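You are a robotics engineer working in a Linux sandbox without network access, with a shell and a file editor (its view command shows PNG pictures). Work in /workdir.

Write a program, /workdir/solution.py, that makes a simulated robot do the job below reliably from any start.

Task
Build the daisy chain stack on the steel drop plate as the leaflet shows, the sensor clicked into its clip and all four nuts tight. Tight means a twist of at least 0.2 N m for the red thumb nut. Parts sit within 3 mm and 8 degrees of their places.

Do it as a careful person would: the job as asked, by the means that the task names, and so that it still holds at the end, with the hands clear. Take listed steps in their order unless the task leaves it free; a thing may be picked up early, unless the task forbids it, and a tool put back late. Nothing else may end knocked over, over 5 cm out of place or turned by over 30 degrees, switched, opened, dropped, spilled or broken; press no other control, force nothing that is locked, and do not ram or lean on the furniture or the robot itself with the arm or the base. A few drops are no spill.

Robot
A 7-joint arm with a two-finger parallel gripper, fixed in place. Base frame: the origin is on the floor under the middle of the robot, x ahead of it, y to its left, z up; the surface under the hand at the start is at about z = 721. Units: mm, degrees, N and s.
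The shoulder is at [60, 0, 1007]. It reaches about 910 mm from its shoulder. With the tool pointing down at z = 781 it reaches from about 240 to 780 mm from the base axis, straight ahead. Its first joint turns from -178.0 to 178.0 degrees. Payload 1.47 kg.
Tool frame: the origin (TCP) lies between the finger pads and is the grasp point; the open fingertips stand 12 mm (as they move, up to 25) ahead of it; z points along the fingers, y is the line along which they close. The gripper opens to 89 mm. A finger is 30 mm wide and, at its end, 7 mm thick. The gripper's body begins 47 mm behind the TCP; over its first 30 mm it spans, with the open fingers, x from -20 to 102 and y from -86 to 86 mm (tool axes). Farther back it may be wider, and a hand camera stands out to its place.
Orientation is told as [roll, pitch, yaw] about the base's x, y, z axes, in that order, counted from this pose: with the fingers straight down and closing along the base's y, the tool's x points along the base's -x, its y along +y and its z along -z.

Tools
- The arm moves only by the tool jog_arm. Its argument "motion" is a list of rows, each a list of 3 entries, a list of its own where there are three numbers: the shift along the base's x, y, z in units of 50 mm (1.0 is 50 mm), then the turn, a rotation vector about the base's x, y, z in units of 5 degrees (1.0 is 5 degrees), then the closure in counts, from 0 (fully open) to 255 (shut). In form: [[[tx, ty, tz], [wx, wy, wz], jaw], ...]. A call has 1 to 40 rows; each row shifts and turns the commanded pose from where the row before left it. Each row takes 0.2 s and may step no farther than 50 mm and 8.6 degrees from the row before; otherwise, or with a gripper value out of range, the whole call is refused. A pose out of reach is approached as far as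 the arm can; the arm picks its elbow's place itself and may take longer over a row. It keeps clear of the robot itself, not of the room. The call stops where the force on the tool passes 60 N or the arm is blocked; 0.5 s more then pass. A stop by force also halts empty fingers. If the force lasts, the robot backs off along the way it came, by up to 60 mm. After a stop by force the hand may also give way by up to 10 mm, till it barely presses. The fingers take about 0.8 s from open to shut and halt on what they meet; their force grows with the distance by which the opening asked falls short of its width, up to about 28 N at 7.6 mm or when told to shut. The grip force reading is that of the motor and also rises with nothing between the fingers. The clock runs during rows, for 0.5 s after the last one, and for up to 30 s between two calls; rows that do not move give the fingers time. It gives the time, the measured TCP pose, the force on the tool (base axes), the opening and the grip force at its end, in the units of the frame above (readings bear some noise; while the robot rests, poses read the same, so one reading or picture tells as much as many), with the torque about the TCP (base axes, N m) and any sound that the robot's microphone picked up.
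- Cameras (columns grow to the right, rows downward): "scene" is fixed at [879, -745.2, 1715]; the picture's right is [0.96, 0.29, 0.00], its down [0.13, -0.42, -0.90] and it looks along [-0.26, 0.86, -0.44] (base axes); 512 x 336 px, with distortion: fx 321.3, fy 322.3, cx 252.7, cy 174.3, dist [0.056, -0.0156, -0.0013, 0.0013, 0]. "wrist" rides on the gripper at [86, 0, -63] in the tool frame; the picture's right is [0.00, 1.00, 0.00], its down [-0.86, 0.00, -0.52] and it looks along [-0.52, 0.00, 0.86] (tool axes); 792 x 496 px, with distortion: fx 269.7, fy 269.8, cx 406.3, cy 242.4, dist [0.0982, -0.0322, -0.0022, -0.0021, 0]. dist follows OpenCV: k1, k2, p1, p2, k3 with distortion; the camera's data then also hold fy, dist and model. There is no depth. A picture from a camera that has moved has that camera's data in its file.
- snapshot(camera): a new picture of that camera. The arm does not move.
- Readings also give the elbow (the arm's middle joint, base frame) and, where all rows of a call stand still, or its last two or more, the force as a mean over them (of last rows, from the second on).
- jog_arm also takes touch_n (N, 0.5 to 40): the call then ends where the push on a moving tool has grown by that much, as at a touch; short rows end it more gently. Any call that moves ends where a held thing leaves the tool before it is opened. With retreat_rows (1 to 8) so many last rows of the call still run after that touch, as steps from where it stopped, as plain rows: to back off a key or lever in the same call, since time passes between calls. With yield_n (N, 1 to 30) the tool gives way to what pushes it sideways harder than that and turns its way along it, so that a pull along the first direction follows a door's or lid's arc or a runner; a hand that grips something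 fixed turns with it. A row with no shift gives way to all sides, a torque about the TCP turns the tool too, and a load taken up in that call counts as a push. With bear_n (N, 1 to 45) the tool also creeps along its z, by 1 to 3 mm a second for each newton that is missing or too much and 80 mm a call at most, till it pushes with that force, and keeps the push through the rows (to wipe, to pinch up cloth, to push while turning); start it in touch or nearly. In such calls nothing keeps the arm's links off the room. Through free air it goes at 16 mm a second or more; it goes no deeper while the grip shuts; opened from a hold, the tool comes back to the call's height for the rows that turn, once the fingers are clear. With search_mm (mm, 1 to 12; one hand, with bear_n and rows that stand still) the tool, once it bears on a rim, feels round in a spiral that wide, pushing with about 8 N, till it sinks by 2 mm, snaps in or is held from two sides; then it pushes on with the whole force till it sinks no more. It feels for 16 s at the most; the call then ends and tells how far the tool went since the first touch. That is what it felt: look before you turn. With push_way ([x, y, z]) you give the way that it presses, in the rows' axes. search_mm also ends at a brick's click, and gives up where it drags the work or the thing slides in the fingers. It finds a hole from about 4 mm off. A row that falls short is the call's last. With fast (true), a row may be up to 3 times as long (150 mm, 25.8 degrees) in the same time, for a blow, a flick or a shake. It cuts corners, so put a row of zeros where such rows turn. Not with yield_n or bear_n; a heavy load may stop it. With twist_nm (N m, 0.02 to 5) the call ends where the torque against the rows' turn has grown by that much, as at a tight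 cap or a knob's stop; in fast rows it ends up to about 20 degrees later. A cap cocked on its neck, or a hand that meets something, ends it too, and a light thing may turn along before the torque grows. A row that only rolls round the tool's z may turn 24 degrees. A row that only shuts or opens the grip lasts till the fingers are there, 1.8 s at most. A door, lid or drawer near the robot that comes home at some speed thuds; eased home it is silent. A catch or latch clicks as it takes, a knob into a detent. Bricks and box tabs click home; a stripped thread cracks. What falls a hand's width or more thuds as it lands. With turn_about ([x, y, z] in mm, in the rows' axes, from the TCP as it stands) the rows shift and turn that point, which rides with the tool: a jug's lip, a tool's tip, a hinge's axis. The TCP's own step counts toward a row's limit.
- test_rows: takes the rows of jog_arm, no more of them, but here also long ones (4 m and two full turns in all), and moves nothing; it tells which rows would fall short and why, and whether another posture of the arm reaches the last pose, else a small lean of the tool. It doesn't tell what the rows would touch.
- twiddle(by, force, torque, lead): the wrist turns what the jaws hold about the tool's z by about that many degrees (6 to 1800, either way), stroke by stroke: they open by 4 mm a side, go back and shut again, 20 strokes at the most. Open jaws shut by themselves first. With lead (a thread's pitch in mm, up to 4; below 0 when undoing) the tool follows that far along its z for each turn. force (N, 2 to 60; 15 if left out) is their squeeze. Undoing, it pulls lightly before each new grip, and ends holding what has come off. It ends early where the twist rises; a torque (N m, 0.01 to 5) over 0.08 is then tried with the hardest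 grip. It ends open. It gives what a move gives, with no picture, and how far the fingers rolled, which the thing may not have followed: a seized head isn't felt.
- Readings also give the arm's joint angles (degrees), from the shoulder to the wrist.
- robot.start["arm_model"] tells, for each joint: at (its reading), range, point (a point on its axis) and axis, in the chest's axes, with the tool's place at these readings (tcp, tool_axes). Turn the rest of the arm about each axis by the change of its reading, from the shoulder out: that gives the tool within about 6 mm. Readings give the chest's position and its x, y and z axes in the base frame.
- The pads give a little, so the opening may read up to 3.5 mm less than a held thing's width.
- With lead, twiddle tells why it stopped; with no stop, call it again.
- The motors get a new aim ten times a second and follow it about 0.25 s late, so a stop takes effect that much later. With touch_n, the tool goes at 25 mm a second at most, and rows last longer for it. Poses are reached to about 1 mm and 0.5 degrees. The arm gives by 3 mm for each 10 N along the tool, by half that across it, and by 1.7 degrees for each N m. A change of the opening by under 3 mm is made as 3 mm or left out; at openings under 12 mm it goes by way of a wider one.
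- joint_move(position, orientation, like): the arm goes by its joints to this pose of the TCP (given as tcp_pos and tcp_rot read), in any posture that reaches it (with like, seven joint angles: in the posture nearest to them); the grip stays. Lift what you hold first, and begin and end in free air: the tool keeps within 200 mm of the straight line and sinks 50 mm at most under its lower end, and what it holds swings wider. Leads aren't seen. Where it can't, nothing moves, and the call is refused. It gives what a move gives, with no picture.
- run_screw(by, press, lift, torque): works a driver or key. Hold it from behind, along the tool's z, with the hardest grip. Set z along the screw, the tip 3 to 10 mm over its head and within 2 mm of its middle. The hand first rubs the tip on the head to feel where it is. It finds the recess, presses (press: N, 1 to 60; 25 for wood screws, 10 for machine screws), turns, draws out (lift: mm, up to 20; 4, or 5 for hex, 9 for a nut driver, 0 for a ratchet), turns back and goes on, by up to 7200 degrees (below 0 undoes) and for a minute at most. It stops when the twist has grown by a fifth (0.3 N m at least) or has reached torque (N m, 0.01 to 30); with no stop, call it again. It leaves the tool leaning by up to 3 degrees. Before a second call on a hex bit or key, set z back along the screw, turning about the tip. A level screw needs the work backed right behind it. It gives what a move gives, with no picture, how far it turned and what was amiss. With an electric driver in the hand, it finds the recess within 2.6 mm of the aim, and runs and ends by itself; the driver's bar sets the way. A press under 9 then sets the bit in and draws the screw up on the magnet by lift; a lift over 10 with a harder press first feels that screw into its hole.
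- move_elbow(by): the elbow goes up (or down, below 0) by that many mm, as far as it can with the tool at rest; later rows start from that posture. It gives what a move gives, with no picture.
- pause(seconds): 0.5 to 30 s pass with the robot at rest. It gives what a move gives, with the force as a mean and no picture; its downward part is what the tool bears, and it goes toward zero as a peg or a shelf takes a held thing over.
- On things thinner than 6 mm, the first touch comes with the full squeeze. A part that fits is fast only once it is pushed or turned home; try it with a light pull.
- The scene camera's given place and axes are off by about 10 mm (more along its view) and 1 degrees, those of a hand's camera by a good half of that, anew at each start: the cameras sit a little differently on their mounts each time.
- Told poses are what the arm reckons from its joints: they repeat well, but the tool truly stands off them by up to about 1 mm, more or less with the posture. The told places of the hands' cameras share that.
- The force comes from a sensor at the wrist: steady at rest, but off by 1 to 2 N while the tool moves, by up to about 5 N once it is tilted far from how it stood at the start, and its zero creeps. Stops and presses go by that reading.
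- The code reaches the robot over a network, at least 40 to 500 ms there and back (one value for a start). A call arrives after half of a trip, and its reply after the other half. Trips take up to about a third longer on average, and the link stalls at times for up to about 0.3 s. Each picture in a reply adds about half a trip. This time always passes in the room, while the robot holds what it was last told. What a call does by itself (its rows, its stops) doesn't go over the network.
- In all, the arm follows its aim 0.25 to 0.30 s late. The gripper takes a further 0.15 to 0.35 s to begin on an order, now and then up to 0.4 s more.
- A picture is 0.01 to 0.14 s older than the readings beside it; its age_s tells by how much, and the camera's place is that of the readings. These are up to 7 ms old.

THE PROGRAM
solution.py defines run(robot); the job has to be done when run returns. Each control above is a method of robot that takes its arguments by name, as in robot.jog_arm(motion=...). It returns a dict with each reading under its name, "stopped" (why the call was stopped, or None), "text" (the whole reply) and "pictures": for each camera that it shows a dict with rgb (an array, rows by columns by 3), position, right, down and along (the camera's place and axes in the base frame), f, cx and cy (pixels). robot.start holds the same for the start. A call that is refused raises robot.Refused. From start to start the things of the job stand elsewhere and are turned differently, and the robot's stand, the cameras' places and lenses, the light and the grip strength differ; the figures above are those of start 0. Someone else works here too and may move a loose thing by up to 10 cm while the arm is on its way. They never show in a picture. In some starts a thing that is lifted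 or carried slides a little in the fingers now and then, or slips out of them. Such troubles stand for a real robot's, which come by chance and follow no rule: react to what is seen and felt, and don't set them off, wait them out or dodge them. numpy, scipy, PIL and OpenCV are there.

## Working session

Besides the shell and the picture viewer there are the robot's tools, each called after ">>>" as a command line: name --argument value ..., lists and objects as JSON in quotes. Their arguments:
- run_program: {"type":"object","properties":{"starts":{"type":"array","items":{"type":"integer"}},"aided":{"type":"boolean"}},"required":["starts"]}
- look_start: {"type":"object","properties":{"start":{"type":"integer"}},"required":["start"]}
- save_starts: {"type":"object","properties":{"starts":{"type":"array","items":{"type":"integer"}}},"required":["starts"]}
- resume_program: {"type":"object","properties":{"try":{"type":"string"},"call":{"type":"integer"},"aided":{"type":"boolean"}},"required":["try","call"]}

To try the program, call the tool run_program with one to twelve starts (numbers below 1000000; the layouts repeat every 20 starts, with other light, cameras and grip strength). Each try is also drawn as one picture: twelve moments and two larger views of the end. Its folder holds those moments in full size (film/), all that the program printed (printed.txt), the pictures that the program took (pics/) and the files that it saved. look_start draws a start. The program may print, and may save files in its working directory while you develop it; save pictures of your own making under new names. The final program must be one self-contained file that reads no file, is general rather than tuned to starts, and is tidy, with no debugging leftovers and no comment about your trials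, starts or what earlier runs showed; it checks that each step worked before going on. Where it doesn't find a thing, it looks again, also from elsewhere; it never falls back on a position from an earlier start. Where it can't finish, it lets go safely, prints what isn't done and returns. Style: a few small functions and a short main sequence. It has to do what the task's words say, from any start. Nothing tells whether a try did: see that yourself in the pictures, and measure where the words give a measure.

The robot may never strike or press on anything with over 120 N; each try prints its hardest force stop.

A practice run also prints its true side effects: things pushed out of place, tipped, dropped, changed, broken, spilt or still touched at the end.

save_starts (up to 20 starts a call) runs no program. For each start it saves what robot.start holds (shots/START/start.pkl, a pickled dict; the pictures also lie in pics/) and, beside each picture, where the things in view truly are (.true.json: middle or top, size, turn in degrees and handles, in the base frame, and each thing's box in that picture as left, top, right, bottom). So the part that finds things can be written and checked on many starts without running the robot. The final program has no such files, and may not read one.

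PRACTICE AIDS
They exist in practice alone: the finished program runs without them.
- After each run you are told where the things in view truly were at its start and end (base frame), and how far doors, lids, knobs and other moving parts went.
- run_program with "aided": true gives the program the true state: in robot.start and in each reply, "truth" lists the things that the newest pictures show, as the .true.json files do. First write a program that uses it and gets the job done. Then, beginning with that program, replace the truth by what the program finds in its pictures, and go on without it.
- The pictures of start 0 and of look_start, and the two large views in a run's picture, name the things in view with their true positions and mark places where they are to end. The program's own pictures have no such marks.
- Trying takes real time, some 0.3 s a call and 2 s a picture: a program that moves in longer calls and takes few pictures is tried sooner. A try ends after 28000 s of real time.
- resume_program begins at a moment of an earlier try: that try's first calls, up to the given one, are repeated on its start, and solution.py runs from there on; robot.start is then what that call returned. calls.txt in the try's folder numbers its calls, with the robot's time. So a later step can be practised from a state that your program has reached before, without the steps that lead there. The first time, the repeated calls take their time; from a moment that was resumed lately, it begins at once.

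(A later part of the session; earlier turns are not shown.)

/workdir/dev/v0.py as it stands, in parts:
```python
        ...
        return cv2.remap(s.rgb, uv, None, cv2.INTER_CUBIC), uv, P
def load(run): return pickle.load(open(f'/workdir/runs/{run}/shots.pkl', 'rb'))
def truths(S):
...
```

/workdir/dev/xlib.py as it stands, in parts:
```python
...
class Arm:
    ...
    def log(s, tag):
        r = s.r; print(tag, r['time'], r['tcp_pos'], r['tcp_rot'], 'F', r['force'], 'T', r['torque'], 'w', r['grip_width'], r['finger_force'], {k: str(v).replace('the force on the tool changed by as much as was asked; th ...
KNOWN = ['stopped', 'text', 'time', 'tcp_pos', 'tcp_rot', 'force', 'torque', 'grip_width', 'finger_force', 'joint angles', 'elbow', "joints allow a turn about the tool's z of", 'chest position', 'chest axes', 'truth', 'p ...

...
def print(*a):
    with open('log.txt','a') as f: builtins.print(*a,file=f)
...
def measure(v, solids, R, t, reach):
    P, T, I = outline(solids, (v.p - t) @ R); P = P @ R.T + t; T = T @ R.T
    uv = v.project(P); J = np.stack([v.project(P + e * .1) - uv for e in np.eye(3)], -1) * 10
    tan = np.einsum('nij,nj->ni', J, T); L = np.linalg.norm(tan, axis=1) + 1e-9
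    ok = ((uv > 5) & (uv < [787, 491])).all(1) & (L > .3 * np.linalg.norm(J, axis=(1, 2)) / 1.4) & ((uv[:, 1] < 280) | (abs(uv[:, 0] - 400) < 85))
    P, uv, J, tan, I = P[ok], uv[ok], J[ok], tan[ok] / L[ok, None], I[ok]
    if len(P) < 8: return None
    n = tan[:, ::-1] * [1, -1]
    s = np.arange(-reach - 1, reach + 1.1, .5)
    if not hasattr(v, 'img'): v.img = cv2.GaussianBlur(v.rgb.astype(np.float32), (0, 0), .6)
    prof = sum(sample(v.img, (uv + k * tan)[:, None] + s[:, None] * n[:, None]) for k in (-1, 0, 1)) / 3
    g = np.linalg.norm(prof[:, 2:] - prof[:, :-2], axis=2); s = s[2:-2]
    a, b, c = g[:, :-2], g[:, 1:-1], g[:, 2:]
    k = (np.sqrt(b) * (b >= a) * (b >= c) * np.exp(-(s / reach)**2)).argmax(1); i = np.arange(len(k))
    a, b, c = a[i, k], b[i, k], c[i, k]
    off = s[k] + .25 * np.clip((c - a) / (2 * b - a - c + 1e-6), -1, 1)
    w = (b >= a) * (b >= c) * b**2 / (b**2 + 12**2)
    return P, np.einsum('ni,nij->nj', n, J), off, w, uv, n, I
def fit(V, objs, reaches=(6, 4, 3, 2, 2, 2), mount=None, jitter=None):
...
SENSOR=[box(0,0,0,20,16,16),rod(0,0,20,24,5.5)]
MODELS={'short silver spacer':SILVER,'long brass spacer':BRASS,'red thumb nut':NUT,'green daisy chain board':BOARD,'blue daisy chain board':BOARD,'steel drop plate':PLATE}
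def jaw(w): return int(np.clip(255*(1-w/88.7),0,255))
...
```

View /tmp/a.png

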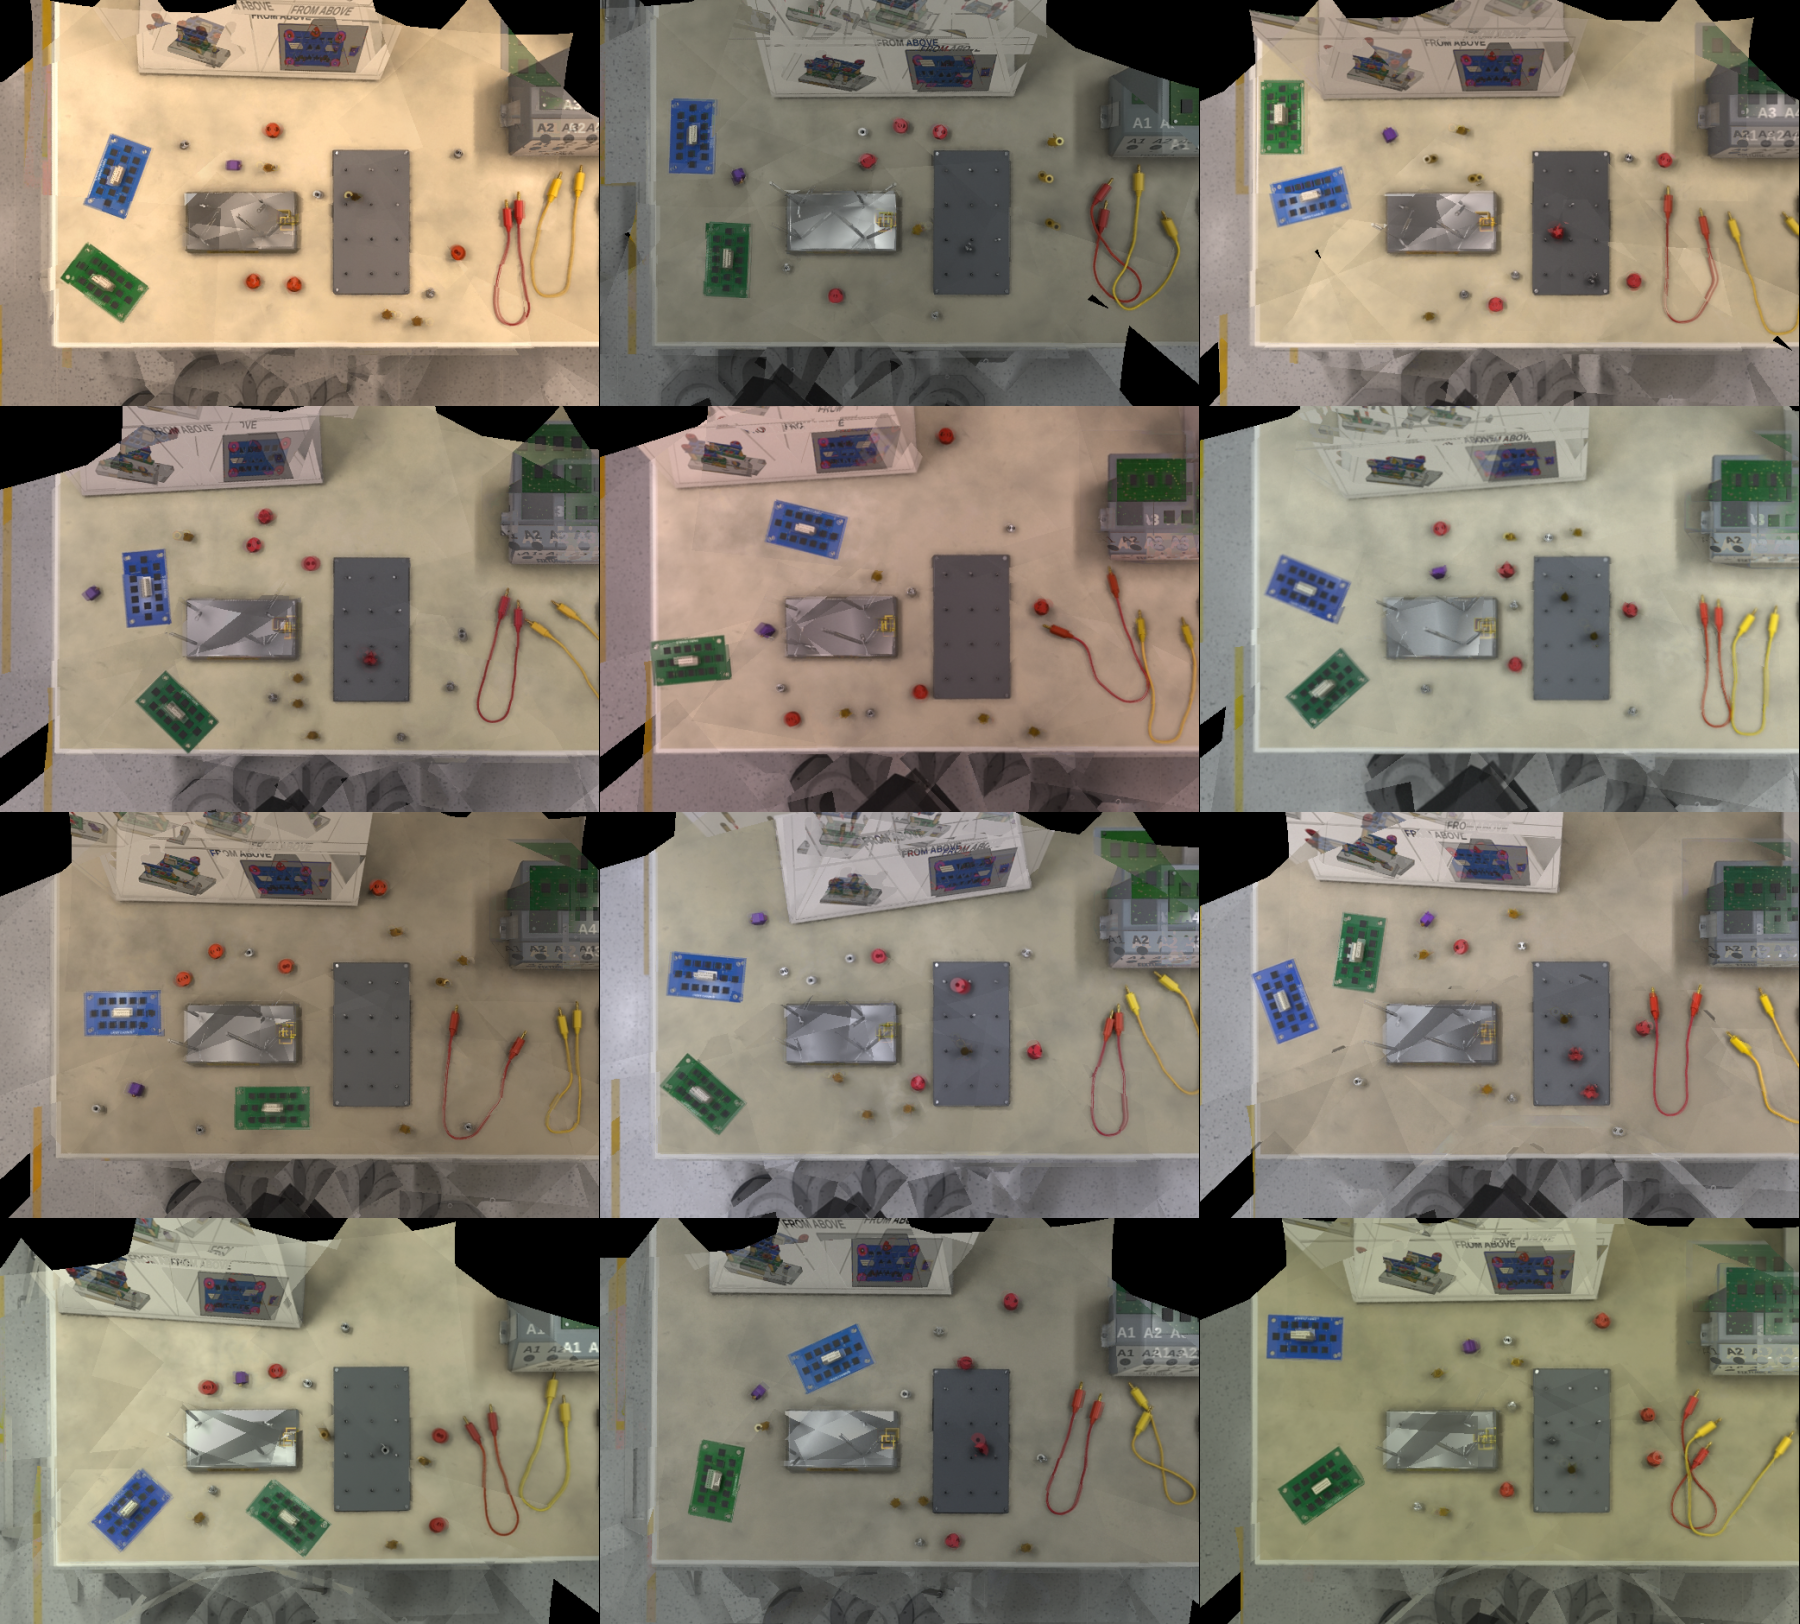

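```bash
mkdir -p /workdir/src && cd /workdir && cat > src/a_shapes.py <<'E'
"""Builds the daisy chain stack on the steel drop plate.

The wrist camera finds each thing by matching a solid model of it to the edges in several
pictures; parts are then lowered into place by feel. Units: mm, degrees, N, N m.
"""
from dataclasses import dataclass, replace
from functools import cached_property
from itertools import combinations, product

import cv2
import numpy as np
from scipy import ndimage
from scipy.optimize import least_squares
from scipy.spatial.transform import Rotation

# ---------------------------------------------------------------- geometry

UP = np.array([0.0, 0.0, 1.0])
SHOULDER = np.array([60.0, 0.0, 1007.0])
CAMERA = np.array([86.0, 0.0, -63.0])  # in the tool frame
NOMINAL_BENCH = 721.0


def turn(axes, angles):
    return Rotation.from_euler(axes, angles, degrees=True).as_matrix()


def spin(vector):
    return Rotation.from_rotvec(vector, degrees=True).as_matrix()


def wrap(angle):
    return (angle + 180) % 360 - 180


def heading(vector):
    return np.degrees(np.arctan2(vector[1], vector[0]))


def azimuth(point):
    return heading(point - SHOULDER)


def radius(point):
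    return np.hypot(*(point - SHOULDER)[:2])


def polar(distance, angle, z):
    return SHOULDER * [1, 1, 0] + turn("z", angle)[:, 0] * distance + UP * z


def hand(facing, lean=0.0):
    """Tool axes with the camera's side toward `facing` and the fingers leaning that way."""
    return turn("yz", [-lean, facing]) @ np.diag([1.0, -1.0, -1.0])


def hand_angles(axes):
    return wrap(heading(axes[:, 1]) + 90), heading([-axes[2, 2], axes[2, 0]])


def grid(centre, half, step):
    """A level square of points."""
    x, y = np.meshgrid(*[np.arange(-half, half + step / 2, step)] * 2)
    return centre + np.stack([x, y, 0 * x], -1)


# ---------------------------------------------------------------- the things

def box(x, y, low, high, length, width):
    return "box", x, y, low, high, length / 2, width / 2


def rod(x, y, low, high, diameter):
    return "rod", x, y, low, high, diameter / 2, diameter / 2


@dataclass(frozen=True, eq=False)
class Kind:
    """A sort of thing. Its solids are measured from the middle of its foot."""
    name: str
    solids: list  # the first one has the colour
    hue: tuple  # range in degrees; None for bare metal
    height: float
    width: float = 0.0  # where it is gripped
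    grip_at: float = 0.0  # height of the fingertips on it


HOLES = [(-56, 29), (56, 29), (-56, -29), (56, -29)]
CHIPS = [*product((-36, -18, 0, 18, 36), (-21, 21)), *product((-50, -31, 31, 50), (0,))]
BOARD_SOLIDS = ([box(0, 0, 0, 1.6, 132, 77), box(0, 0, 1.6, 16.6, 32, 13)]
                + [box(x, y, 2.2, 2.2, 12, 12) for x, y in CHIPS]
                + [rod(x, y, 1.6, 1.6, 8) for x, y in HOLES])
STACK_X, CLIP_X, PLATE_TOP, CLIP_TOP, POST_TOP = -16.0, 78.75, 14.0, 19.8, 60.6
POSTS = [(STACK_X + x, y) for x, y in HOLES]
PLATE_SOLIDS = ([box(CLIP_X, 0, PLATE_TOP, CLIP_TOP, 22.7, 22.7),
                 box(CLIP_X, 0, CLIP_TOP, CLIP_TOP, 18.3, 18.3),
                 box(0, 0, PLATE_TOP, PLATE_TOP, 189, 101.5)]
                + [rod(x, y, PLATE_TOP, 58, 5.8) for x, y in POSTS]
                + [rod(x, y, POST_TOP, POST_TOP, 4.4) for x, y in POSTS])

GOLD = (25, 65)
PLATE = Kind("steel drop plate", PLATE_SOLIDS, GOLD, POST_TOP)
SENSOR = Kind("sensor", [box(0, 0, 0, 20, 16, 16), rod(0, 0, 20, 24, 5.5)], (245, 315), 24, 16, 9)
SILVER = Kind("silver spacer", [rod(0, 0, 0, 12, 13.8), rod(0, 0, 12, 12, 7)], None, 12, 13.5, 2.5)
BRASS = Kind("brass spacer", [rod(0, 0, 0, 24, 13.8), rod(0, 0, 24, 24, 7)], GOLD, 24, 13.5, 8)
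GREEN = Kind("green board", BOARD_SOLIDS, (95, 175), 16.6, 13, 4.5)
BLUE = Kind("blue board", BOARD_SOLIDS, (195, 240), 16.6, 13, 4.5)
NUT = Kind("thumb nut", [rod(0, 0, 5, 15, 24.2), rod(0, 0, 15, 15, 6.8), rod(0, 0, 0, 5, 13)],
           (-25, 22), 15, 24, 3.5)
BOARDS = (GREEN, BLUE)


@dataclass(eq=False)
class Thing:
    kind: Kind
    axes: np.ndarray
    foot: np.ndarray
    score: float = 0.0

    def at(self, points):
        """Base-frame place of points given in the thing's own frame."""
        return self.foot + np.asarray(points) @ self.axes.T

    def local(self, points):
        return (points - self.foot) @ self.axes

    @property
    def middle(self):
        return self.at(UP * self.kind.height / 2)


def filling(solid):
    """Points spread through a solid."""
    _, x, y, low, high, a, b = solid
    ring = [(np.cos(w), np.sin(w)) for w in np.radians(np.arange(0, 360, 15))]
    return np.array([(x + 0.85 * a * c, y + 0.85 * b * s, z)
                     for c, s in ring for z in np.linspace(low, high, 4)[1:]])


def hidden(solids, points, eye):
    """Which of the points do the solids hide from the eye?"""
    covered = np.zeros(len(points), bool)
    ray = eye - points + 1e-9
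    for shape, x, y, low, high, a, b in solids:
        if high - low < 1:
            continue
        origin = points - [x, y, (low + high) / 2]
        half = np.array([a, b, (high - low) / 2]) - 0.05
        enter, leave = (-np.sign(ray) * half - origin) / ray, (np.sign(ray) * half - origin) / ray
        if shape == "rod":
            square = (ray[:, :2] ** 2).sum(1)
            nearest = -(origin * ray)[:, :2].sum(1) / square
            chord = nearest ** 2 - ((origin[:, :2] ** 2).sum(1) - half[0] ** 2) / square
            chord = np.sign(chord) * np.sqrt(abs(chord))
            enter[:, :2], leave[:, :2] = (nearest - chord)[:, None], (nearest + chord)[:, None]
        covered |= np.maximum(enter.max(1), 0) < leave.min(1)
    return covered


def segment(start, end):
    """Points along a straight edge, each with the edge's direction."""
    way = np.subtract(end, start)
    length = np.linalg.norm(way)
    along = np.linspace(1.5, length - 1.5, int(min(length / 1.5, 30)))[:, None] / length
    return np.hstack([start + along * way, 0 * along + way / length])


def outline(solids, eye):
    """Points on the edges that the eye sees, and the edges' directions."""
    edges = []
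    for shape, x, y, low, high, a, b in solids:
        levels = (low, high) if high - low > 3 else (high,)
        if shape == "box":
            corners = [(x + a, y + b), (x - a, y + b), (x - a, y - b), (x + a, y - b)]
            edges += [segment((*corners[i - 1], z), (*corners[i], z))
                      for i in range(4) for z in levels]
        else:
            w = np.linspace(0, 2 * np.pi, int(max(20, 4 * a)), endpoint=False)
            edges += [np.column_stack([x + a * np.cos(w), y + a * np.sin(w), z + 0 * w,
                                       -np.sin(w), np.cos(w), 0 * w]) for z in levels]
            side = np.arccos(a / max(a, np.hypot(eye[0] - x, eye[1] - y)))
            w = np.arctan2(eye[1] - y, eye[0] - x) + np.array([side, -side])
            corners = zip(x + a * np.cos(w), y + a * np.sin(w))
        if len(levels) == 2:
            edges += [segment((*corner, low), (*corner, high)) for corner in corners]
    edges = np.vstack(edges)
    edges = edges[~hidden(solids, edges[:, :3], eye)]
    return edges[:, :3], edges[:, 3:]


E
cat > src/b_views.py <<'E'
# ---------------------------------------------------------------- pictures

BENCH_TINT = np.array([156.0, 152.0, 136.0], np.float32)  # pictures are balanced to this


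def sample(image, pixels):
    """Image values at a 2-D array of pixel positions."""
    return cv2.remap(image, pixels.astype(np.float32), None, cv2.INTER_LINEAR,
                     borderMode=cv2.BORDER_REPLICATE)


class View:
    """One wrist picture. `mount` corrects the camera's told place, `gain` its colours."""

    def __init__(self, picture, mount, gain):
        self.rgb, self.gain = np.asarray(picture["rgb"]), gain
        self.told_eye = np.array(picture["position"], float)
        self.told_axes = Rotation.from_matrix(
            np.column_stack([picture["right"], picture["down"], picture["along"]])).as_matrix()
        self.focal = np.array([picture["f"], picture.get("fy", picture["f"])])
        self.centre = np.array([picture["cx"], picture["cy"]])
        self.distortion = np.array(picture.get("dist", np.zeros(5)), float)
        self.screens = []  # things that may hide others
        self.correct(mount)

    def correct(self, mount):
        self.eye = self.told_eye + self.told_axes @ mount[:3]
        self.axes = self.told_axes @ spin(mount[3:])

    def project(self, points):
        q = (points - self.eye) @ self.axes
        x, y = (q[..., i] / np.maximum(q[..., 2], 1e-3) for i in (0, 1))
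        k1, k2, p1, p2, k3 = self.distortion
        r2 = np.minimum(x * x + y * y, 2.6)
        scale = 1 + r2 * (k1 + r2 * (k2 + r2 * k3)) + 2 * (p1 * y + p2 * x)
        flat = np.stack([x * scale + p2 * r2, y * scale + p1 * r2], -1)
        return np.where(r2[..., None] < 2.6, flat * self.focal + self.centre, -99.0)

    def shows(self, pixels):
        """Are the pixels in the picture and clear of the fingers?"""
        u, v = pixels[..., 0], pixels[..., 1]
        rows, columns = self.rgb.shape[:2]
        clear = (v < self.centre[1] + 38) | (abs(u - self.centre[0]) < 85)
        return (u > 4) & (u < columns - 5) & (v > 4) & (v < rows - 5) & clear

    @cached_property
    def image(self):
        return cv2.GaussianBlur((self.rgb * self.gain).astype(np.float32), (0, 0), 0.6)

    @cached_property
    def hsv(self):
        return cv2.cvtColor(self.image, cv2.COLOR_RGB2HSV)

    @cached_property
    def grain(self):
        """Edge normals as doubled angles: of length 1 on a clear edge, 0 on a plain face."""
        gx, gy = (cv2.Scharr(self.image, -1, *d) / 32 for d in ((1, 0), (0, 1)))
        xx, yy, xy = (gx * gx).sum(2), (gy * gy).sum(2), (gx * gy).sum(2)
        power = xx + yy + 0.3 * cv2.GaussianBlur(xx + yy, (0, 0), 2) + 25
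        return np.dstack([(xx - yy) / power, 2 * xy / power])

    def coloured(self, hue):
        h, s, v = cv2.split(self.hsv)
        if hue is None:
            return ((s < 0.3) & (v > 55)).astype(np.float32)
        return (((h - hue[0]) % 360 < hue[1] - hue[0]) & (s > 0.33) & (v > 25)).astype(np.float32)

    @cached_property
    def bare(self):
        """Where the picture shows the bare bench."""
        ratio = np.log(cv2.GaussianBlur(self.image, (0, 0), 1) / BENCH_TINT + 1e-3)
        light = ratio.mean(2)
        tint = np.linalg.norm(ratio - light[..., None], axis=2)
        return ((tint < 0.05) & (abs(light) < 0.45)).astype(np.float32)

    def edges_of(self, thing):
        """Visible edge points of a thing: place, pixel, normal and pixels per mm of shift."""
        points, ways = outline(thing.kind.solids, thing.local(self.eye))
        points, ways = thing.at(points), ways @ thing.axes.T
        pixels = self.project(points)
        rates = np.stack([self.project(points + e) - pixels for e in np.eye(3)], -1)
        ways = np.einsum("nij,nj->ni", rates, ways)
        length = np.linalg.norm(ways, axis=1)
        seen = self.shows(pixels) & (length > 0.2 * np.linalg.norm(rates, axis=(1, 2)))
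        for other in self.screens:
            seen &= ~hidden(other.kind.solids, other.local(points), other.local(self.eye))
        normals = ways[seen, ::-1] * [1, -1] / length[seen, None]
        return points[seen], pixels[seen], normals, rates[seen]


def from_above(views, points, layer):
    """layer(view) at the points, for each view; masked where the view doesn't show them."""
    pixels = [view.project(points) for view in views]
    return np.ma.array([sample(layer(view), p) for view, p in zip(views, pixels)],
                       mask=[~view.shows(p) for view, p in zip(views, pixels)])


# ---------------------------------------------------------------- camera calibration

MOUNT_SPREAD = np.array([5, 5, 9, 0.6, 0.6, 0.6])


def features(view):
    """Marks in the picture as seen from above: their rays (camera frame) and descriptors."""
    height = view.eye[2] - NOMINAL_BENCH
    points = grid(view.eye - UP * height, 1.3 * height, height / 300)
    pixels = view.project(points)
    grey = cv2.normalize(cv2.cvtColor(view.rgb, cv2.COLOR_RGB2GRAY), None, 0, 255, cv2.NORM_MINMAX)
    sift = cv2.SIFT_create(1200, contrastThreshold=0.015)
    marks, descriptors = sift.detectAndCompute(sample(grey, pixels), np.uint8(view.shows(pixels)))
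    places = points[0, 0] + np.array([(*mark.pt, 0) for mark in marks]) * height / 300
    rays = (places - view.eye) @ view.axes
    return rays / np.linalg.norm(rays, axis=1, keepdims=True), descriptors


def crossings(views, pairs, rays, mount):
    """For pairs of rays: by how many pixels they miss each other, where, and at what angle."""
    for view in views:
        view.correct(mount)
    eyes = np.array([view.eye for view in views])[pairs]
    a, b = np.einsum("nkij,nkj->kni", np.array([view.axes for view in views])[pairs], rays)
    normal, base = np.cross(a, b), eyes[:, 1] - eyes[:, 0]
    sine = np.linalg.norm(normal, axis=1) + 1e-9
    depth = (np.cross(base, b) * normal).sum(1) / sine ** 2
    return (base * normal).sum(1) / sine, eyes[:, 0] + a * depth[:, None], sine


def calibrate(views):
    """The camera's mount error and the bench's height, from marks seen in several views."""
    found = [features(view) for view in views]
    pairs, rays = [], []
    for i, j in combinations(range(len(views)), 2):
        for best, second in cv2.BFMatcher().knnMatch(found[i][1], found[j][1], k=2):
            if best.distance < 0.7 * second.distance:
                pairs.append((i, j))
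                rays.append((found[i][0][best.queryIdx], found[j][0][best.trainIdx]))
    pairs, rays, mount = np.array(pairs), np.array(rays), np.zeros(6)
    miss, places, sine = crossings(views, pairs, rays, mount)
    keep = (abs(miss) < 30) & (sine > 0.15) & (abs(places[:, 2] - NOMINAL_BENCH) < 120)
    pairs, rays = pairs[keep], rays[keep]
    for scale in (5, 1.5, 0.5):
        mount = least_squares(lambda m: np.r_[crossings(views, pairs, rays, m)[0], m / MOUNT_SPREAD],
                              mount, loss="cauchy", f_scale=scale).x
    miss, places, _ = crossings(views, pairs, rays, mount)
    heights = places[abs(miss) < 1, 2]
    return mount, heights[(abs(heights - heights[:, None]) < 2).sum(1).argmax()] - 1


E
cat > dev/lib.py <<'E'
import sys, pickle, time, glob, os, json
src=''.join(open(f).read() for f in sorted(glob.glob('/workdir/src/*.py')))
exec(compile(src,'/tmp/sol_all.py','exec')); open('/tmp/sol_all.py','w').write(src)
np.set_printoptions(precision=2, suppress=True, linewidth=170)
def load(run): return pickle.load(open(f'/workdir/runs/{run}/shots.pkl', 'rb'))
def truths(S):
    T = {}
    for s in S:
        for t in s['truth'] or []:
            if 'centre' in t: T[t['name'], tuple(t['centre'])] = t
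    return list(T.values())
def sheet(ims, out='/tmp/a.png', cols=4, size=(400, 300)):
    L = []
    for i in ims:
        if i.ndim==2: i=np.dstack([i]*3)
        s = min(size[0] / i.shape[1], size[1] / i.shape[0]); i = cv2.resize(np.clip(i,0,255).astype(np.uint8), (max(1,int(i.shape[1] * s)), max(1,int(i.shape[0] * s))), interpolation=cv2.INTER_AREA if s < 1 else cv2.INTER_CUBIC)
        c = np.zeros((size[1], size[0], 3), np.uint8); c[:i.shape[0], :i.shape[1]] = i; L.append(c)
    while len(L) % cols: L.append(L[0] * 0)
    cv2.imwrite(out, np.vstack([np.hstack(L[i:i + cols]) for i in range(0, len(L), cols)]))
def draw(v, things, sc=4, pad=15, text=''):
    im = cv2.resize(np.clip(v.rgb*v.gain,0,255).astype(np.uint8)[..., ::-1], None, fx=sc, fy=sc, interpolation=cv2.INTER_CUBIC); U = []
    for o in things:
        px=v.edges_of(o)[1]; U.append(px); U.append(v.project(o.middle[None]).clip(0,[791,495]))
        for u in px: cv2.circle(im, tuple(int(a) for a in ((u + .5) * sc - .5) * 16), 14, (255, 255, 0), -1, cv2.LINE_AA, 4)
    if U:
        U = np.vstack(U); a = np.maximum(U.min(0) - pad, 0).astype(int) * sc; b = (U.max(0) + pad).astype(int) * sc
        im=im[a[1]:b[1], a[0]:b[0]].copy()
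    if text: cv2.putText(im,text,(2,int(im.shape[1]/16)+2),0,im.shape[1]/450,(0,0,255),max(1,im.shape[1]//250))
    return im
KN={'short silver spacer':SILVER,'long brass spacer':BRASS,'red thumb nut':NUT,'green daisy chain board':GREEN,'blue daisy chain board':BLUE,'steel drop plate':PLATE,'purple shock sensor':SENSOR}
RUNS=[f'008_start{s}' for s in (1,2,4,5,7,8,9,11,12,13,14,18)]+[f'003_start{s}' for s in (0,3,6,10)]
E
cat > /tmp/s4.py <<'E'
exec(open('/workdir/dev/lib.py').read())
ims=[];C={}
for run in RUNS:
    S=load(run); T=truths(S); pl=[t for t in T if 'drop' in t['name']][0]; z0=pl['foot_top_z'][0]
    t0=time.time()
    V=[View(s['pic'],np.zeros(6),1) for s in S if s['name'] in ('survey','orbit')]
    m,z=calibrate(V)
    P=grid(polar(540,45,z),200,5)
    tint=np.array([np.ma.median(from_above(V,P,lambda v:v.rgb[...,c].copy())) for c in range(3)])
    for v in V: v.gain=BENCH_TINT/tint
    print(run,m,round(z-z0,1),tint,round(time.time()-t0,1)); C[run]=m,z,BENCH_TINT/tint
    v=V[7]; im=v.image[...,::-1].copy(); im[...,1]+=50*v.bare; ims.append(im)
pickle.dump(C,open('/tmp/cal.pkl','wb'))
sheet(ims,'/tmp/a.png',4,(440,276))
E
python /tmp/s4.py
```

```text
008_start1 [-2.51 -1.12 -0.84  0.07  0.39  0.08] -0.3 [217. 185. 143.] 3.2
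008_start2 [ 1.97  0.99 15.04  0.29  0.29 -0.48] -0.9 [119. 116. 103.] 2.9
008_start4 [ 0.93 -1.75 13.88 -0.17  0.37  1.16] -0.7 [179. 162. 132.] 3.0
008_start5 [-4.96  0.12  5.95 -0.22  0.18  0.23] 3.4 [153. 141. 118.] 2.9
008_start7 [ 1.39 -3.67 -8.78  0.13 -0.05  0.83] 0.5 [154. 130. 114.] 3.2
008_start8 [ 6.23 -2.81 -4.48 -0.25 -0.68 -0.49] 0.1 [161. 159. 142.] 3.3
008_start9 [ 1.18  3.12  3.81 -0.28 -0.38  0.33] -0.6 [123. 110.  91.] 3.3
008_start11 [-3.3  -1.68  0.97 -0.    0.08 -0.46] -1.0 [140. 134. 121.] 3.4
008_start12 [ 1.51  6.91 -2.19 -0.39 -0.21  0.07] 2.3 [143. 132. 118.] 3.0
008_start13 [ 0.54  2.03 -4.32 -0.13 -0.41 -0.02] -0.5 [169. 165. 138.] 3.1
008_start14 [-3.22 -0.09  3.14  0.38  0.39 -0.74] 1.7 [120. 119. 108.] 3.0
008_start18 [-0.83  2.74 -3.88 -0.13  0.49 -0.71] 0.3 [128. 126.  96.] 2.9
003_start0 [ 1.01  1.5   5.06  0.81  0.22 -0.33] 0.6 [136. 130. 119.] 2.8
003_start3 [ 6.29 -3.85 -0.18  0.51  0.23  0.19] 0.0 [168. 159. 117.] 3.2
003_start6 [ 2.59  5.32  6.56  0.36 -0.31  0.46] 0.5 [220. 207. 175.] 2.9
003_start10 [-4.12  0.43 -5.6  -0.09  0.43 -0.44] -0.5 [139. 125. 106.] 2.9
```

View /tmp/a.png

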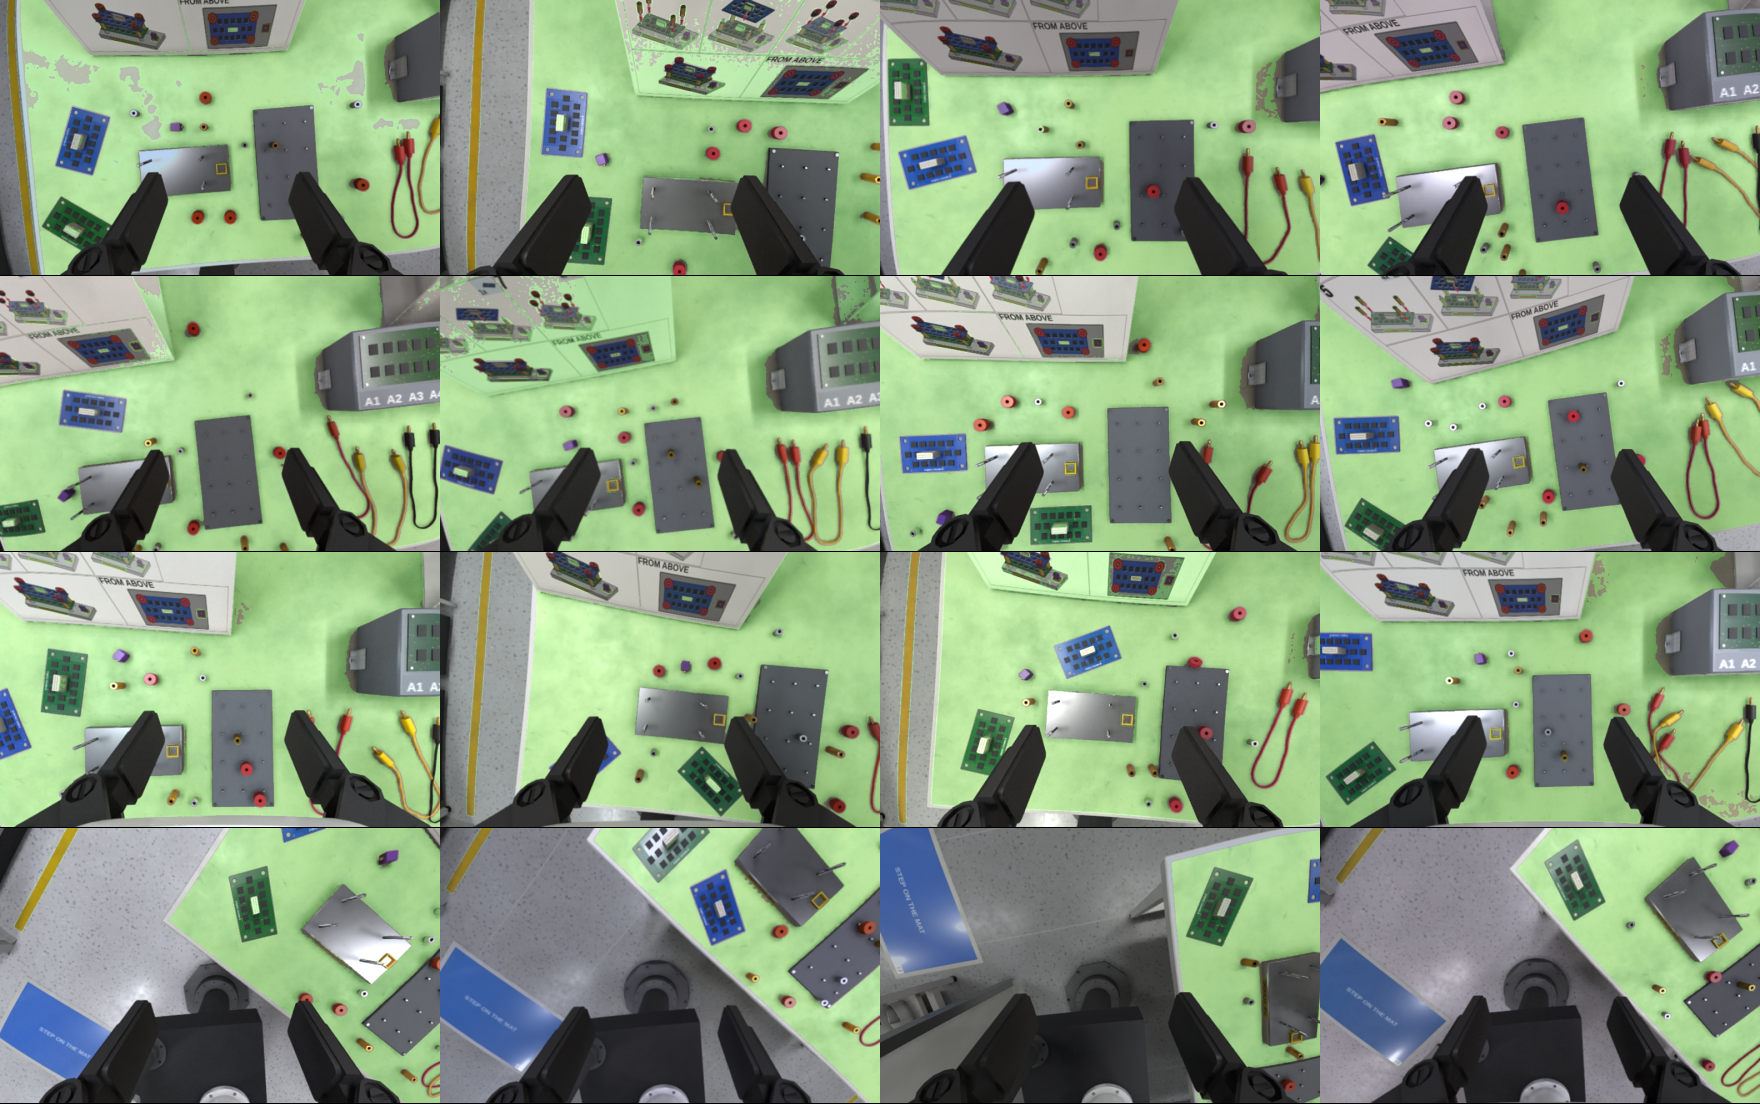

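```bash
cd /workdir && python - <<'E'
import re
s=open('src/a_shapes.py').read()
s=s.replace('''# ---------------------------------------------------------------- the things
''','''def tip_reach(opening):
    """How far the fingertips stand ahead of the TCP."""
    return 25.2 - 0.0027 * (opening - 19) ** 2


def finger_points(opening):
    """Points on the finger on the tool's +y side."""
    return np.array([(x, opening / 2 + out * np.interp(back, [0, 35, 45, 57], [7, 13, 21, 33]),
                      tip_reach(opening) - back)
                     for back, x, out in product(range(0, 70, 6), range(-15, 16, 6), (0, 1))])


# ---------------------------------------------------------------- the things
''')
open('src/a_shapes.py','w').write(s)
s=open('src/b_views.py').read()
s=s.replace('''    def __init__(self, picture, mount, gain):
        self.rgb, self.gain = np.asarray(picture["rgb"]), gain
''','''    def __init__(self, picture, fingers, mount, gain):
        self.rgb, self.fingers, self.gain = np.asarray(picture["rgb"]), fingers, gain
''')
a=s.index('    def shows('); b=s.index('    @cached_property\n    def image')
s=s[:a]+'''    @cached_property
    def window(self):
        """The part of the picture that is clear of the gripper."""
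        mask = np.zeros(self.rgb.shape[:2], np.uint8)
        mask[4:-50, 4:-4] = 1
        for finger in self.fingers:
            pixels = self.project(finger)
            hull = cv2.convexHull(pixels[pixels[:, 0] > -99].astype(np.int32))
            cv2.fillConvexPoly(mask, hull, 0)
            cv2.polylines(mask, [hull], True, 0, 5)
        return mask

    def shows(self, pixels):
        return sample(self.window, pixels) > 0

'''+s[b:]
s=s.replace('''    """Image values at a 2-D array of pixel positions."""
    return''','''    """Image values at a list or a 2-D array of pixel positions."""
    if pixels.ndim == 2:
        return sample(image, pixels[None])[0]
    return''')
s=s.replace('''        return ((tint < 0.05) & (abs(light) < 0.45)).astype(np.float32)
''','''        plain = cv2.morphologyEx(light, cv2.MORPH_GRADIENT, np.ones((3, 3))) < 0.05
        patches, _ = ndimage.label(ndimage.binary_opening(plain & (tint < 0.06), iterations=2))
        return np.float32(patches == np.bincount(patches.ravel(), minlength=2)[1:].argmax() + 1)
''')
s=s.replace('''    marks, descriptors = sift.detectAndCompute(sample(grey, pixels), np.uint8(view.shows(pixels)))
''','''    inside = ((pixels > 6) & (pixels < np.array(grey.shape[::-1]) - 6)).all(2)
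    marks, descriptors = sift.detectAndCompute(sample(grey, pixels), np.uint8(inside))
''')
s=s.replace('by how many pixels they miss','by how much they miss')
open('src/b_views.py','w').write(s)
E
cat > src/c_find.py <<'E'
# ---------------------------------------------------------------- matching models to pictures

GOOD = 0.3  # least score of a true match


def edge_offsets(view, thing, reach):
    """For each edge point: its place, pixels per mm, the real edge's offset and a weight."""
    points, pixels, normals, rates = view.edges_of(thing)
    if len(points) < 8:
        return None
    steps = np.arange(-reach - 1, reach + 1.1, 0.5)
    across = pixels[:, None] + steps[:, None] * normals[:, None]
    along = normals[:, None, ::-1] * [1, -1]
    profile = sum(sample(view.image, across + k * along) for k in (-1, 0, 1)) / 3
    slope, steps = np.linalg.norm(profile[:, 2:] - profile[:, :-2], axis=2), steps[2:-2]
    peak = slope[:, 1:-1] * (slope[:, 1:-1] >= np.maximum(slope[:, :-2], slope[:, 2:]))
    best, row = (np.sqrt(peak) * np.exp(-(steps / reach) ** 2)).argmax(1), np.arange(len(peak))
    a, b, c = (slope[row, best + k] for k in range(3))
    offset = steps[best] + 0.25 * np.clip((c - a) / (2 * b - a - c + 1e-6), -1, 1)
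    weight = peak[row, best] ** 2 / (b ** 2 + 144) / (1 + (4 * offset / reach) ** 2)
    return points, np.einsum("ni,nij->nj", normals, rates), offset, weight


def fit(views, things, spread, reaches=(4, 3, 2, 2), mount=None):
    """Moves the things onto the edges in the views; refines the mount, too, if one is given.

    spread tells how far they may plausibly shift along and turn about the base axes.
    """
    spreads = np.r_[np.tile(spread, len(things)), MOUNT_SPREAD * (mount is not None)] + 1e-4
    per_degree = np.array([1, 1, 1, *np.radians([1, 1, 1])])
    total = np.zeros(len(spreads))
    for reach in reaches:
        normal = np.diag(spreads ** -2.0)
        pull = -normal @ total
        for (i, thing), view in product(enumerate(things), views):
            if edges := edge_offsets(view, thing, reach):
                points, rate, offset, weight = edges
                own = np.c_[rate, np.cross(points - thing.middle, rate)]
                camera = -np.c_[rate @ view.axes, np.cross(points - view.eye, rate) @ view.axes]
                jacobian = np.c_[own * per_degree, camera * per_degree]
                slots = np.r_[6 * i:6 * i + 6, -6:0]
                normal[np.ix_(slots, slots)] += jacobian.T @ (jacobian * weight[:, None])
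                pull[slots] += jacobian.T @ (weight * offset)
        step = np.linalg.solve(normal, pull)
        total += step
        for thing, move in zip(things, step.reshape(-1, 6)):
            middle = thing.middle + move[:3]
            thing.axes = spin(move[3:]) @ thing.axes
            thing.foot = thing.foot + middle - thing.middle
        if mount is not None:
            mount += step[-6:]
            for view in views:
                view.correct(mount)


def edge_match(views, thing, shifts=np.zeros((1, 3))):
    """How well the thing's outline lies on real edges (0 to 1), for each shift of it."""
    total, count = np.zeros(len(shifts)), 20
    for view in views:
        _, pixels, normals, rates = view.edges_of(thing)
        if len(pixels):
            doubled = np.c_[normals[:, 0] ** 2 - normals[:, 1] ** 2, 2 * normals.prod(1)]
            grain = sample(view.grain, pixels + (rates @ shifts.T).transpose(2, 0, 1))
            total += grain.reshape(len(shifts), -1) @ doubled.ravel()
            count += len(pixels)
    return total / count


def colour_match(views, points, hue):
    """The share of the points that show the hue."""
    share = from_above(views, points, lambda view: view.coloured(hue))
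    return share.mean() if share.count() else 0.0


def rate(views, thing):
    """Scores the thing by its outline and its colour."""
    colour = colour_match(views, thing.at(filling(thing.kind.solids[0])), thing.kind.hue)
    thing.score = edge_match(views, thing)[0] * min(1.0, colour / (0.4 if thing.kind.hue else 0.7))
    return thing.score


def best_pose(views, poses, half, step):
    """The best match among the poses, each tried over a square of level shifts."""
    shifts = grid(np.zeros(3), half, step).reshape(-1, 3)
    scores = np.array([edge_match(views, pose, shifts) for pose in poses])
    pose, shift = np.unravel_index(scores.argmax(), scores.shape)
    return replace(poses[pose], foot=poses[pose].foot + shifts[shift], score=scores.max())


def resting_poses(kind, spot, tumbled):
    """The ways a thing may rest with its coloured solid over a spot of the bench."""
    _, x, y, low, high, half, _ = kind.solids[0]
    if kind is PLATE or kind in BOARDS:
        yaws = np.arange(0, 360 if kind is PLATE else 180, 2.5)
        return [Thing(kind, turn("z", yaw), spot - turn("z", yaw) @ [x, y, 0]) for yaw in yaws]
    turns = [(0, yaw) for yaw in (range(0, 90, 15) if kind is SENSOR else [0])]
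    if tumbled or kind is SENSOR:
        turns += product([90], range(0, 360 if kind in (SENSOR, NUT) else 180, 15))
    if tumbled and kind is NUT:
        turns += [(180, 0), *product([40], range(0, 360, 20))]
    poses = []
    for (tilt, yaw), level in product(turns, (0, 6, PLATE_TOP) if tumbled else (0, 6)):
        axes, centre = turn("yz", [tilt, yaw]), (low + high) / 2
        height = {0: centre, 40: 11.5, 90: half, 180: high - centre}[tilt]
        poses.append(Thing(kind, axes, spot + UP * (level + height) - axes[:, 2] * centre))
    return poses


def likely_spots(views, kind, centre, half, count):
    """Spots of the bench over which something of the kind's colour and size shows."""
    step = 2.0
    _, _, _, low, high, _, size = kind.solids[0]
    points = grid(centre, half, step)
    layer = (lambda view: view.coloured(kind.hue)) if kind.hue else (lambda view: view.glints)
    seen = from_above(views, points + UP * (low + 2 * high) / 3, layer)
    share = np.float32(seen.sum(0).filled(0) / (seen.count(0) + 0.5))
    near, wide = (cv2.GaussianBlur(share, (0, 0), k * size / step) for k in (0.8, 1.6))
    blob = near - wide
    peaks = (blob == ndimage.maximum_filter(blob, 11)) & (blob > 0.02)
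    return points[peaks][np.argsort(-blob[peaks])[:count]]


def turn_right_way(views, thing):
    """Settles which end of a sensor has the stud and which side of a board the label."""
    if thing.kind is SENSOR and thing.axes[2, 2] < 0.7:
        other = replace(thing, axes=thing.axes @ turn("x", 180), foot=thing.at(UP * 20))
        stud = filling(SENSOR.solids[1])
        return max(thing, other, key=lambda pose: colour_match(views, pose.at(stud), GOLD))
    if thing.kind in BOARDS:
        other = replace(thing, axes=thing.axes @ turn("z", 180))
        label = np.array([*product(range(-18, 19), (-34.5, -33.5, -32.5), [1.6])])
        return max(thing, other, key=lambda pose: from_above(
            views, pose.at(label), lambda view: view.image[..., 0]).mean())
    return thing


def find(views, kind, centre, half, count, tumbled=False):
    """Things of a kind on the bench around `centre`, the best match first."""
    found = []
    for spot in likely_spots(views, kind, centre, half, count):
        near = [view for view in views if view.shows(view.project(grid(spot, 12, 24))).all()]
        near = sorted(near, key=lambda view: np.linalg.norm(view.eye - spot))[:4]
        if len(near) < 2:
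            continue
        slack = (12, 1.5) if kind in BOARDS else (5, 1)
        thing = best_pose(near[:3], resting_poses(kind, spot, tumbled), *slack)
        thing = turn_right_way(near, thing)
        tilt = 0 if thing.axes[2, 2] > 0.99 else 5
        fit(near, [thing], [3, 3, 3, tilt, tilt, 5], (3, 2, 2))
        rate(near, thing)
        found.append(thing)
    found.sort(key=lambda thing: -thing.score)
    return [thing for i, thing in enumerate(found) if thing.score > GOOD
            and all(np.linalg.norm(thing.middle - other.middle) > 11 for other in found[:i])]


E
python - <<'E'
s=open('/workdir/src/b_views.py').read()
a=s.index('    def coloured('); b=s.index('    @cached_property\n    def bare')
s=s[:a]+'''    def coloured(self, hue):
        """Where the picture shows the hue, or no colour at all for None."""
        if hue not in self.masks:
            h, s, v = cv2.split(cv2.cvtColor(self.image, cv2.COLOR_RGB2HSV))
            mask = s < 0.3 if hue is None else ((h - hue[0]) % 360 < hue[1] - hue[0]) & (s > 0.3)
            self.masks[hue] = np.float32(mask & (v > 25))
        return self.masks[hue]

    @cached_property
    def glints(self):
        """Small colourless things that stand out from what is around them."""
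        grey = np.uint8(np.clip(self.image.mean(2), 0, 255))
        contrast = cv2.absdiff(grey, cv2.medianBlur(grey, 51))
        return np.float32(np.minimum(contrast / 30, 1)) * self.coloured(None)

'''+s[b:]
s=s.replace('''    @cached_property
    def hsv(self):
        return cv2.cvtColor(self.image, cv2.COLOR_RGB2HSV)

''','').replace("        self.correct(mount)\n\n    def correct","        self.masks = {}\n        self.correct(mount)\n\n    def correct")
open('/workdir/src/b_views.py','w').write(s)
E
cat >> dev/lib.py <<'E'
def rpy(r): return turn('xyz',r)@np.diag([-1.,1,-1])
def mkview(s,m=np.zeros(6),g=1):
    r=s['r']; R=rpy(r['tcp_rot']); F=finger_points(r['grip_width'])
    return View(s['pic'],[(F*[1,k,1])@R.T+r['tcp_pos'] for k in (1,-1)],m,g)
E
cat > /tmp/s5.py <<'E'
exec(open('/workdir/dev/lib.py').read())
C=pickle.load(open('/tmp/cal.pkl','rb')); ims=[]
GOOD=.1
for run in RUNS:
    S=load(run); T=truths(S[:15]); m,z,g=C[run]
    V=[mkview(s,m,g) for s in S if s['name'] in ('survey','orbit')]
    out=run[4:]
    for n,k in KN.items():
        t0=time.time(); F=find(V,k,polar(480,45,z),560,{SILVER:60,BRASS:14,NUT:10}.get(k,4))
        tt=[t for t in T if t['name']==n]; sc=[]
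        for t in tt:
            f=[f for f in F if np.linalg.norm(f.middle-t['centre'])<6 and (k in(SILVER,BRASS,NUT) or abs(wrap(heading(f.axes[:,2 if k is SENSOR else 0])-t['yaw']))<10)]
            sc.append(int(f[0].score*100) if f else 0)
            if f: F.remove(f[0])
        out+=f' | {k.name[:3]} {",".join(map(str,sorted(sc)))}/{int(F[0].score*100) if F else "-"} {time.time()-t0:.0f}s'
    print(out,flush=True)
    v=V[7]; im=v.image[...,::-1].copy(); im[...,1]+=50*v.bare; im[...,2]+=80*(1-v.window); ims.append(im)
S=load('007_start4')
for s in S[:8:2]:
    v=mkview(s,*C['008_start4'][::2]); im=v.image[...,::-1].copy(); im[...,2]+=80*(1-v.window); ims.append(im)
sheet(ims[:12]+ims[16:],'/tmp/a.png',4,(440,276))
E
python /tmp/s5.py
```

```text
start1 | sil 37,57,61,61/25 1s | bra 67,68,70,71/28 0s | thu 73,74,76,76/16 0s | gre 0/35 2s | blu 0/39 4s | ste 0/- 6s | sen 64/- 1s
start2 | sil 42,49,56,60/23 1s | bra 64,65,65,66/- 0s | thu 72,73,73,74/- 0s | gre 0/36 2s | blu 0/36 4s | ste 0/10 4s | sen 45/- 1s
start4 | sil 58,60,60,61/21 1s | bra 67,69,69,70/32 0s | thu 70,71,74,75/14 0s | gre 0/33 2s | blu 0/39 3s | ste 0/- 6s | sen 65/- 1s
start5 | sil 55,55,56,60/24 2s | bra 63,67,68,69/21 0s | thu 62,73,73,73/18 1s | gre 0/35 2s | blu 0/38 4s | ste 0/- 5s | sen 48/- 1s
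start7 | sil 50,54,57,57/29 2s | bra 66,66,68,69/12 0s | thu 70,71,74,76/15 0s | gre 0/34 2s | blu 0/35 4s | ste 0/- 6s | sen 58/- 1s
start8 | sil 46,51,53,54/32 2s | bra 62,64,64,67/12 0s | thu 67,70,73,73/18 0s | gre 0/35 3s | blu 0/40 4s | ste 0/- 4s | sen 59/- 1s
start9 | sil 42,51,53,59/23 2s | bra 68,68,69,70/10 0s | thu 66,72,73,74/14 1s | gre 0/39 3s | blu 0/38 4s | ste 0/- 4s | sen 58/- 1s
start11 | sil 49,55,59,60/24 2s | bra 59,60,62,62/12 0s | thu 66,70,74,75/10 0s | gre 0/38 3s | blu 0/40 4s | ste 0/- 5s | sen 55/- 1s
start12 | sil 49,53,55,55/18 2s | bra 63,64,66,68/20 0s | thu 70,71,71,75/16 0s | gre 0/35 3s | blu 0/37 4s | ste 0/- 5s | sen 50/- 1s
start13 | sil 52,57,59,59/32 1s | bra 59,61,69,69/11 0s | thu 72,73,74,75/17 0s | gre 0/37 2s | blu 0/40 3s | ste 0/- 5s | sen 50/- 1s
start14 | sil 49,50,55,57/20 1s | bra 60,64,68,70/17 0s | thu 30,70,71,71/10 0s | gre 0/34 1s | blu 0/36 3s | ste 0/- 5s | sen 52/- 1s
start18 | sil 0,45,55,60/31 1s | bra 62,65,65,65/- 0s | thu 58,63,64,72/18 0s | gre 68/- 3s | blu 0/32 4s | ste 0/11 6s | sen 60/- 1s
start0 | sil 0,54,55,61/23 1s | bra 62,65,65,66/19 0s | thu 72,74,75,75/14 0s | gre 0/34 4s | blu 0/40 5s | ste 0/- 5s | sen 51/- 1s
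start3 | sil 49,54,56,63/21 1s | bra 61,64,65,66/12 0s | thu 69,73,73,75/17 1s | gre 0/32 3s | blu 0/38 2s | ste 0/- 6s | sen 55/12 1s
start6 | sil 53,55,55,57/18 1s | bra 63,69,70,71/15 1s | thu 72,73,74,74/18 0s | gre 0/36 2s | blu 0/38 5s | ste 0/- 5s | sen 61/- 1s
start10 | sil 50,54,59,61/27 1s | bra 65,67,67,70/14 0s | thu 71,72,73,74/14 0s | gre 0/32 3s | blu 0/35 4s | ste 0/- 5s | sen 56/- 1s
```

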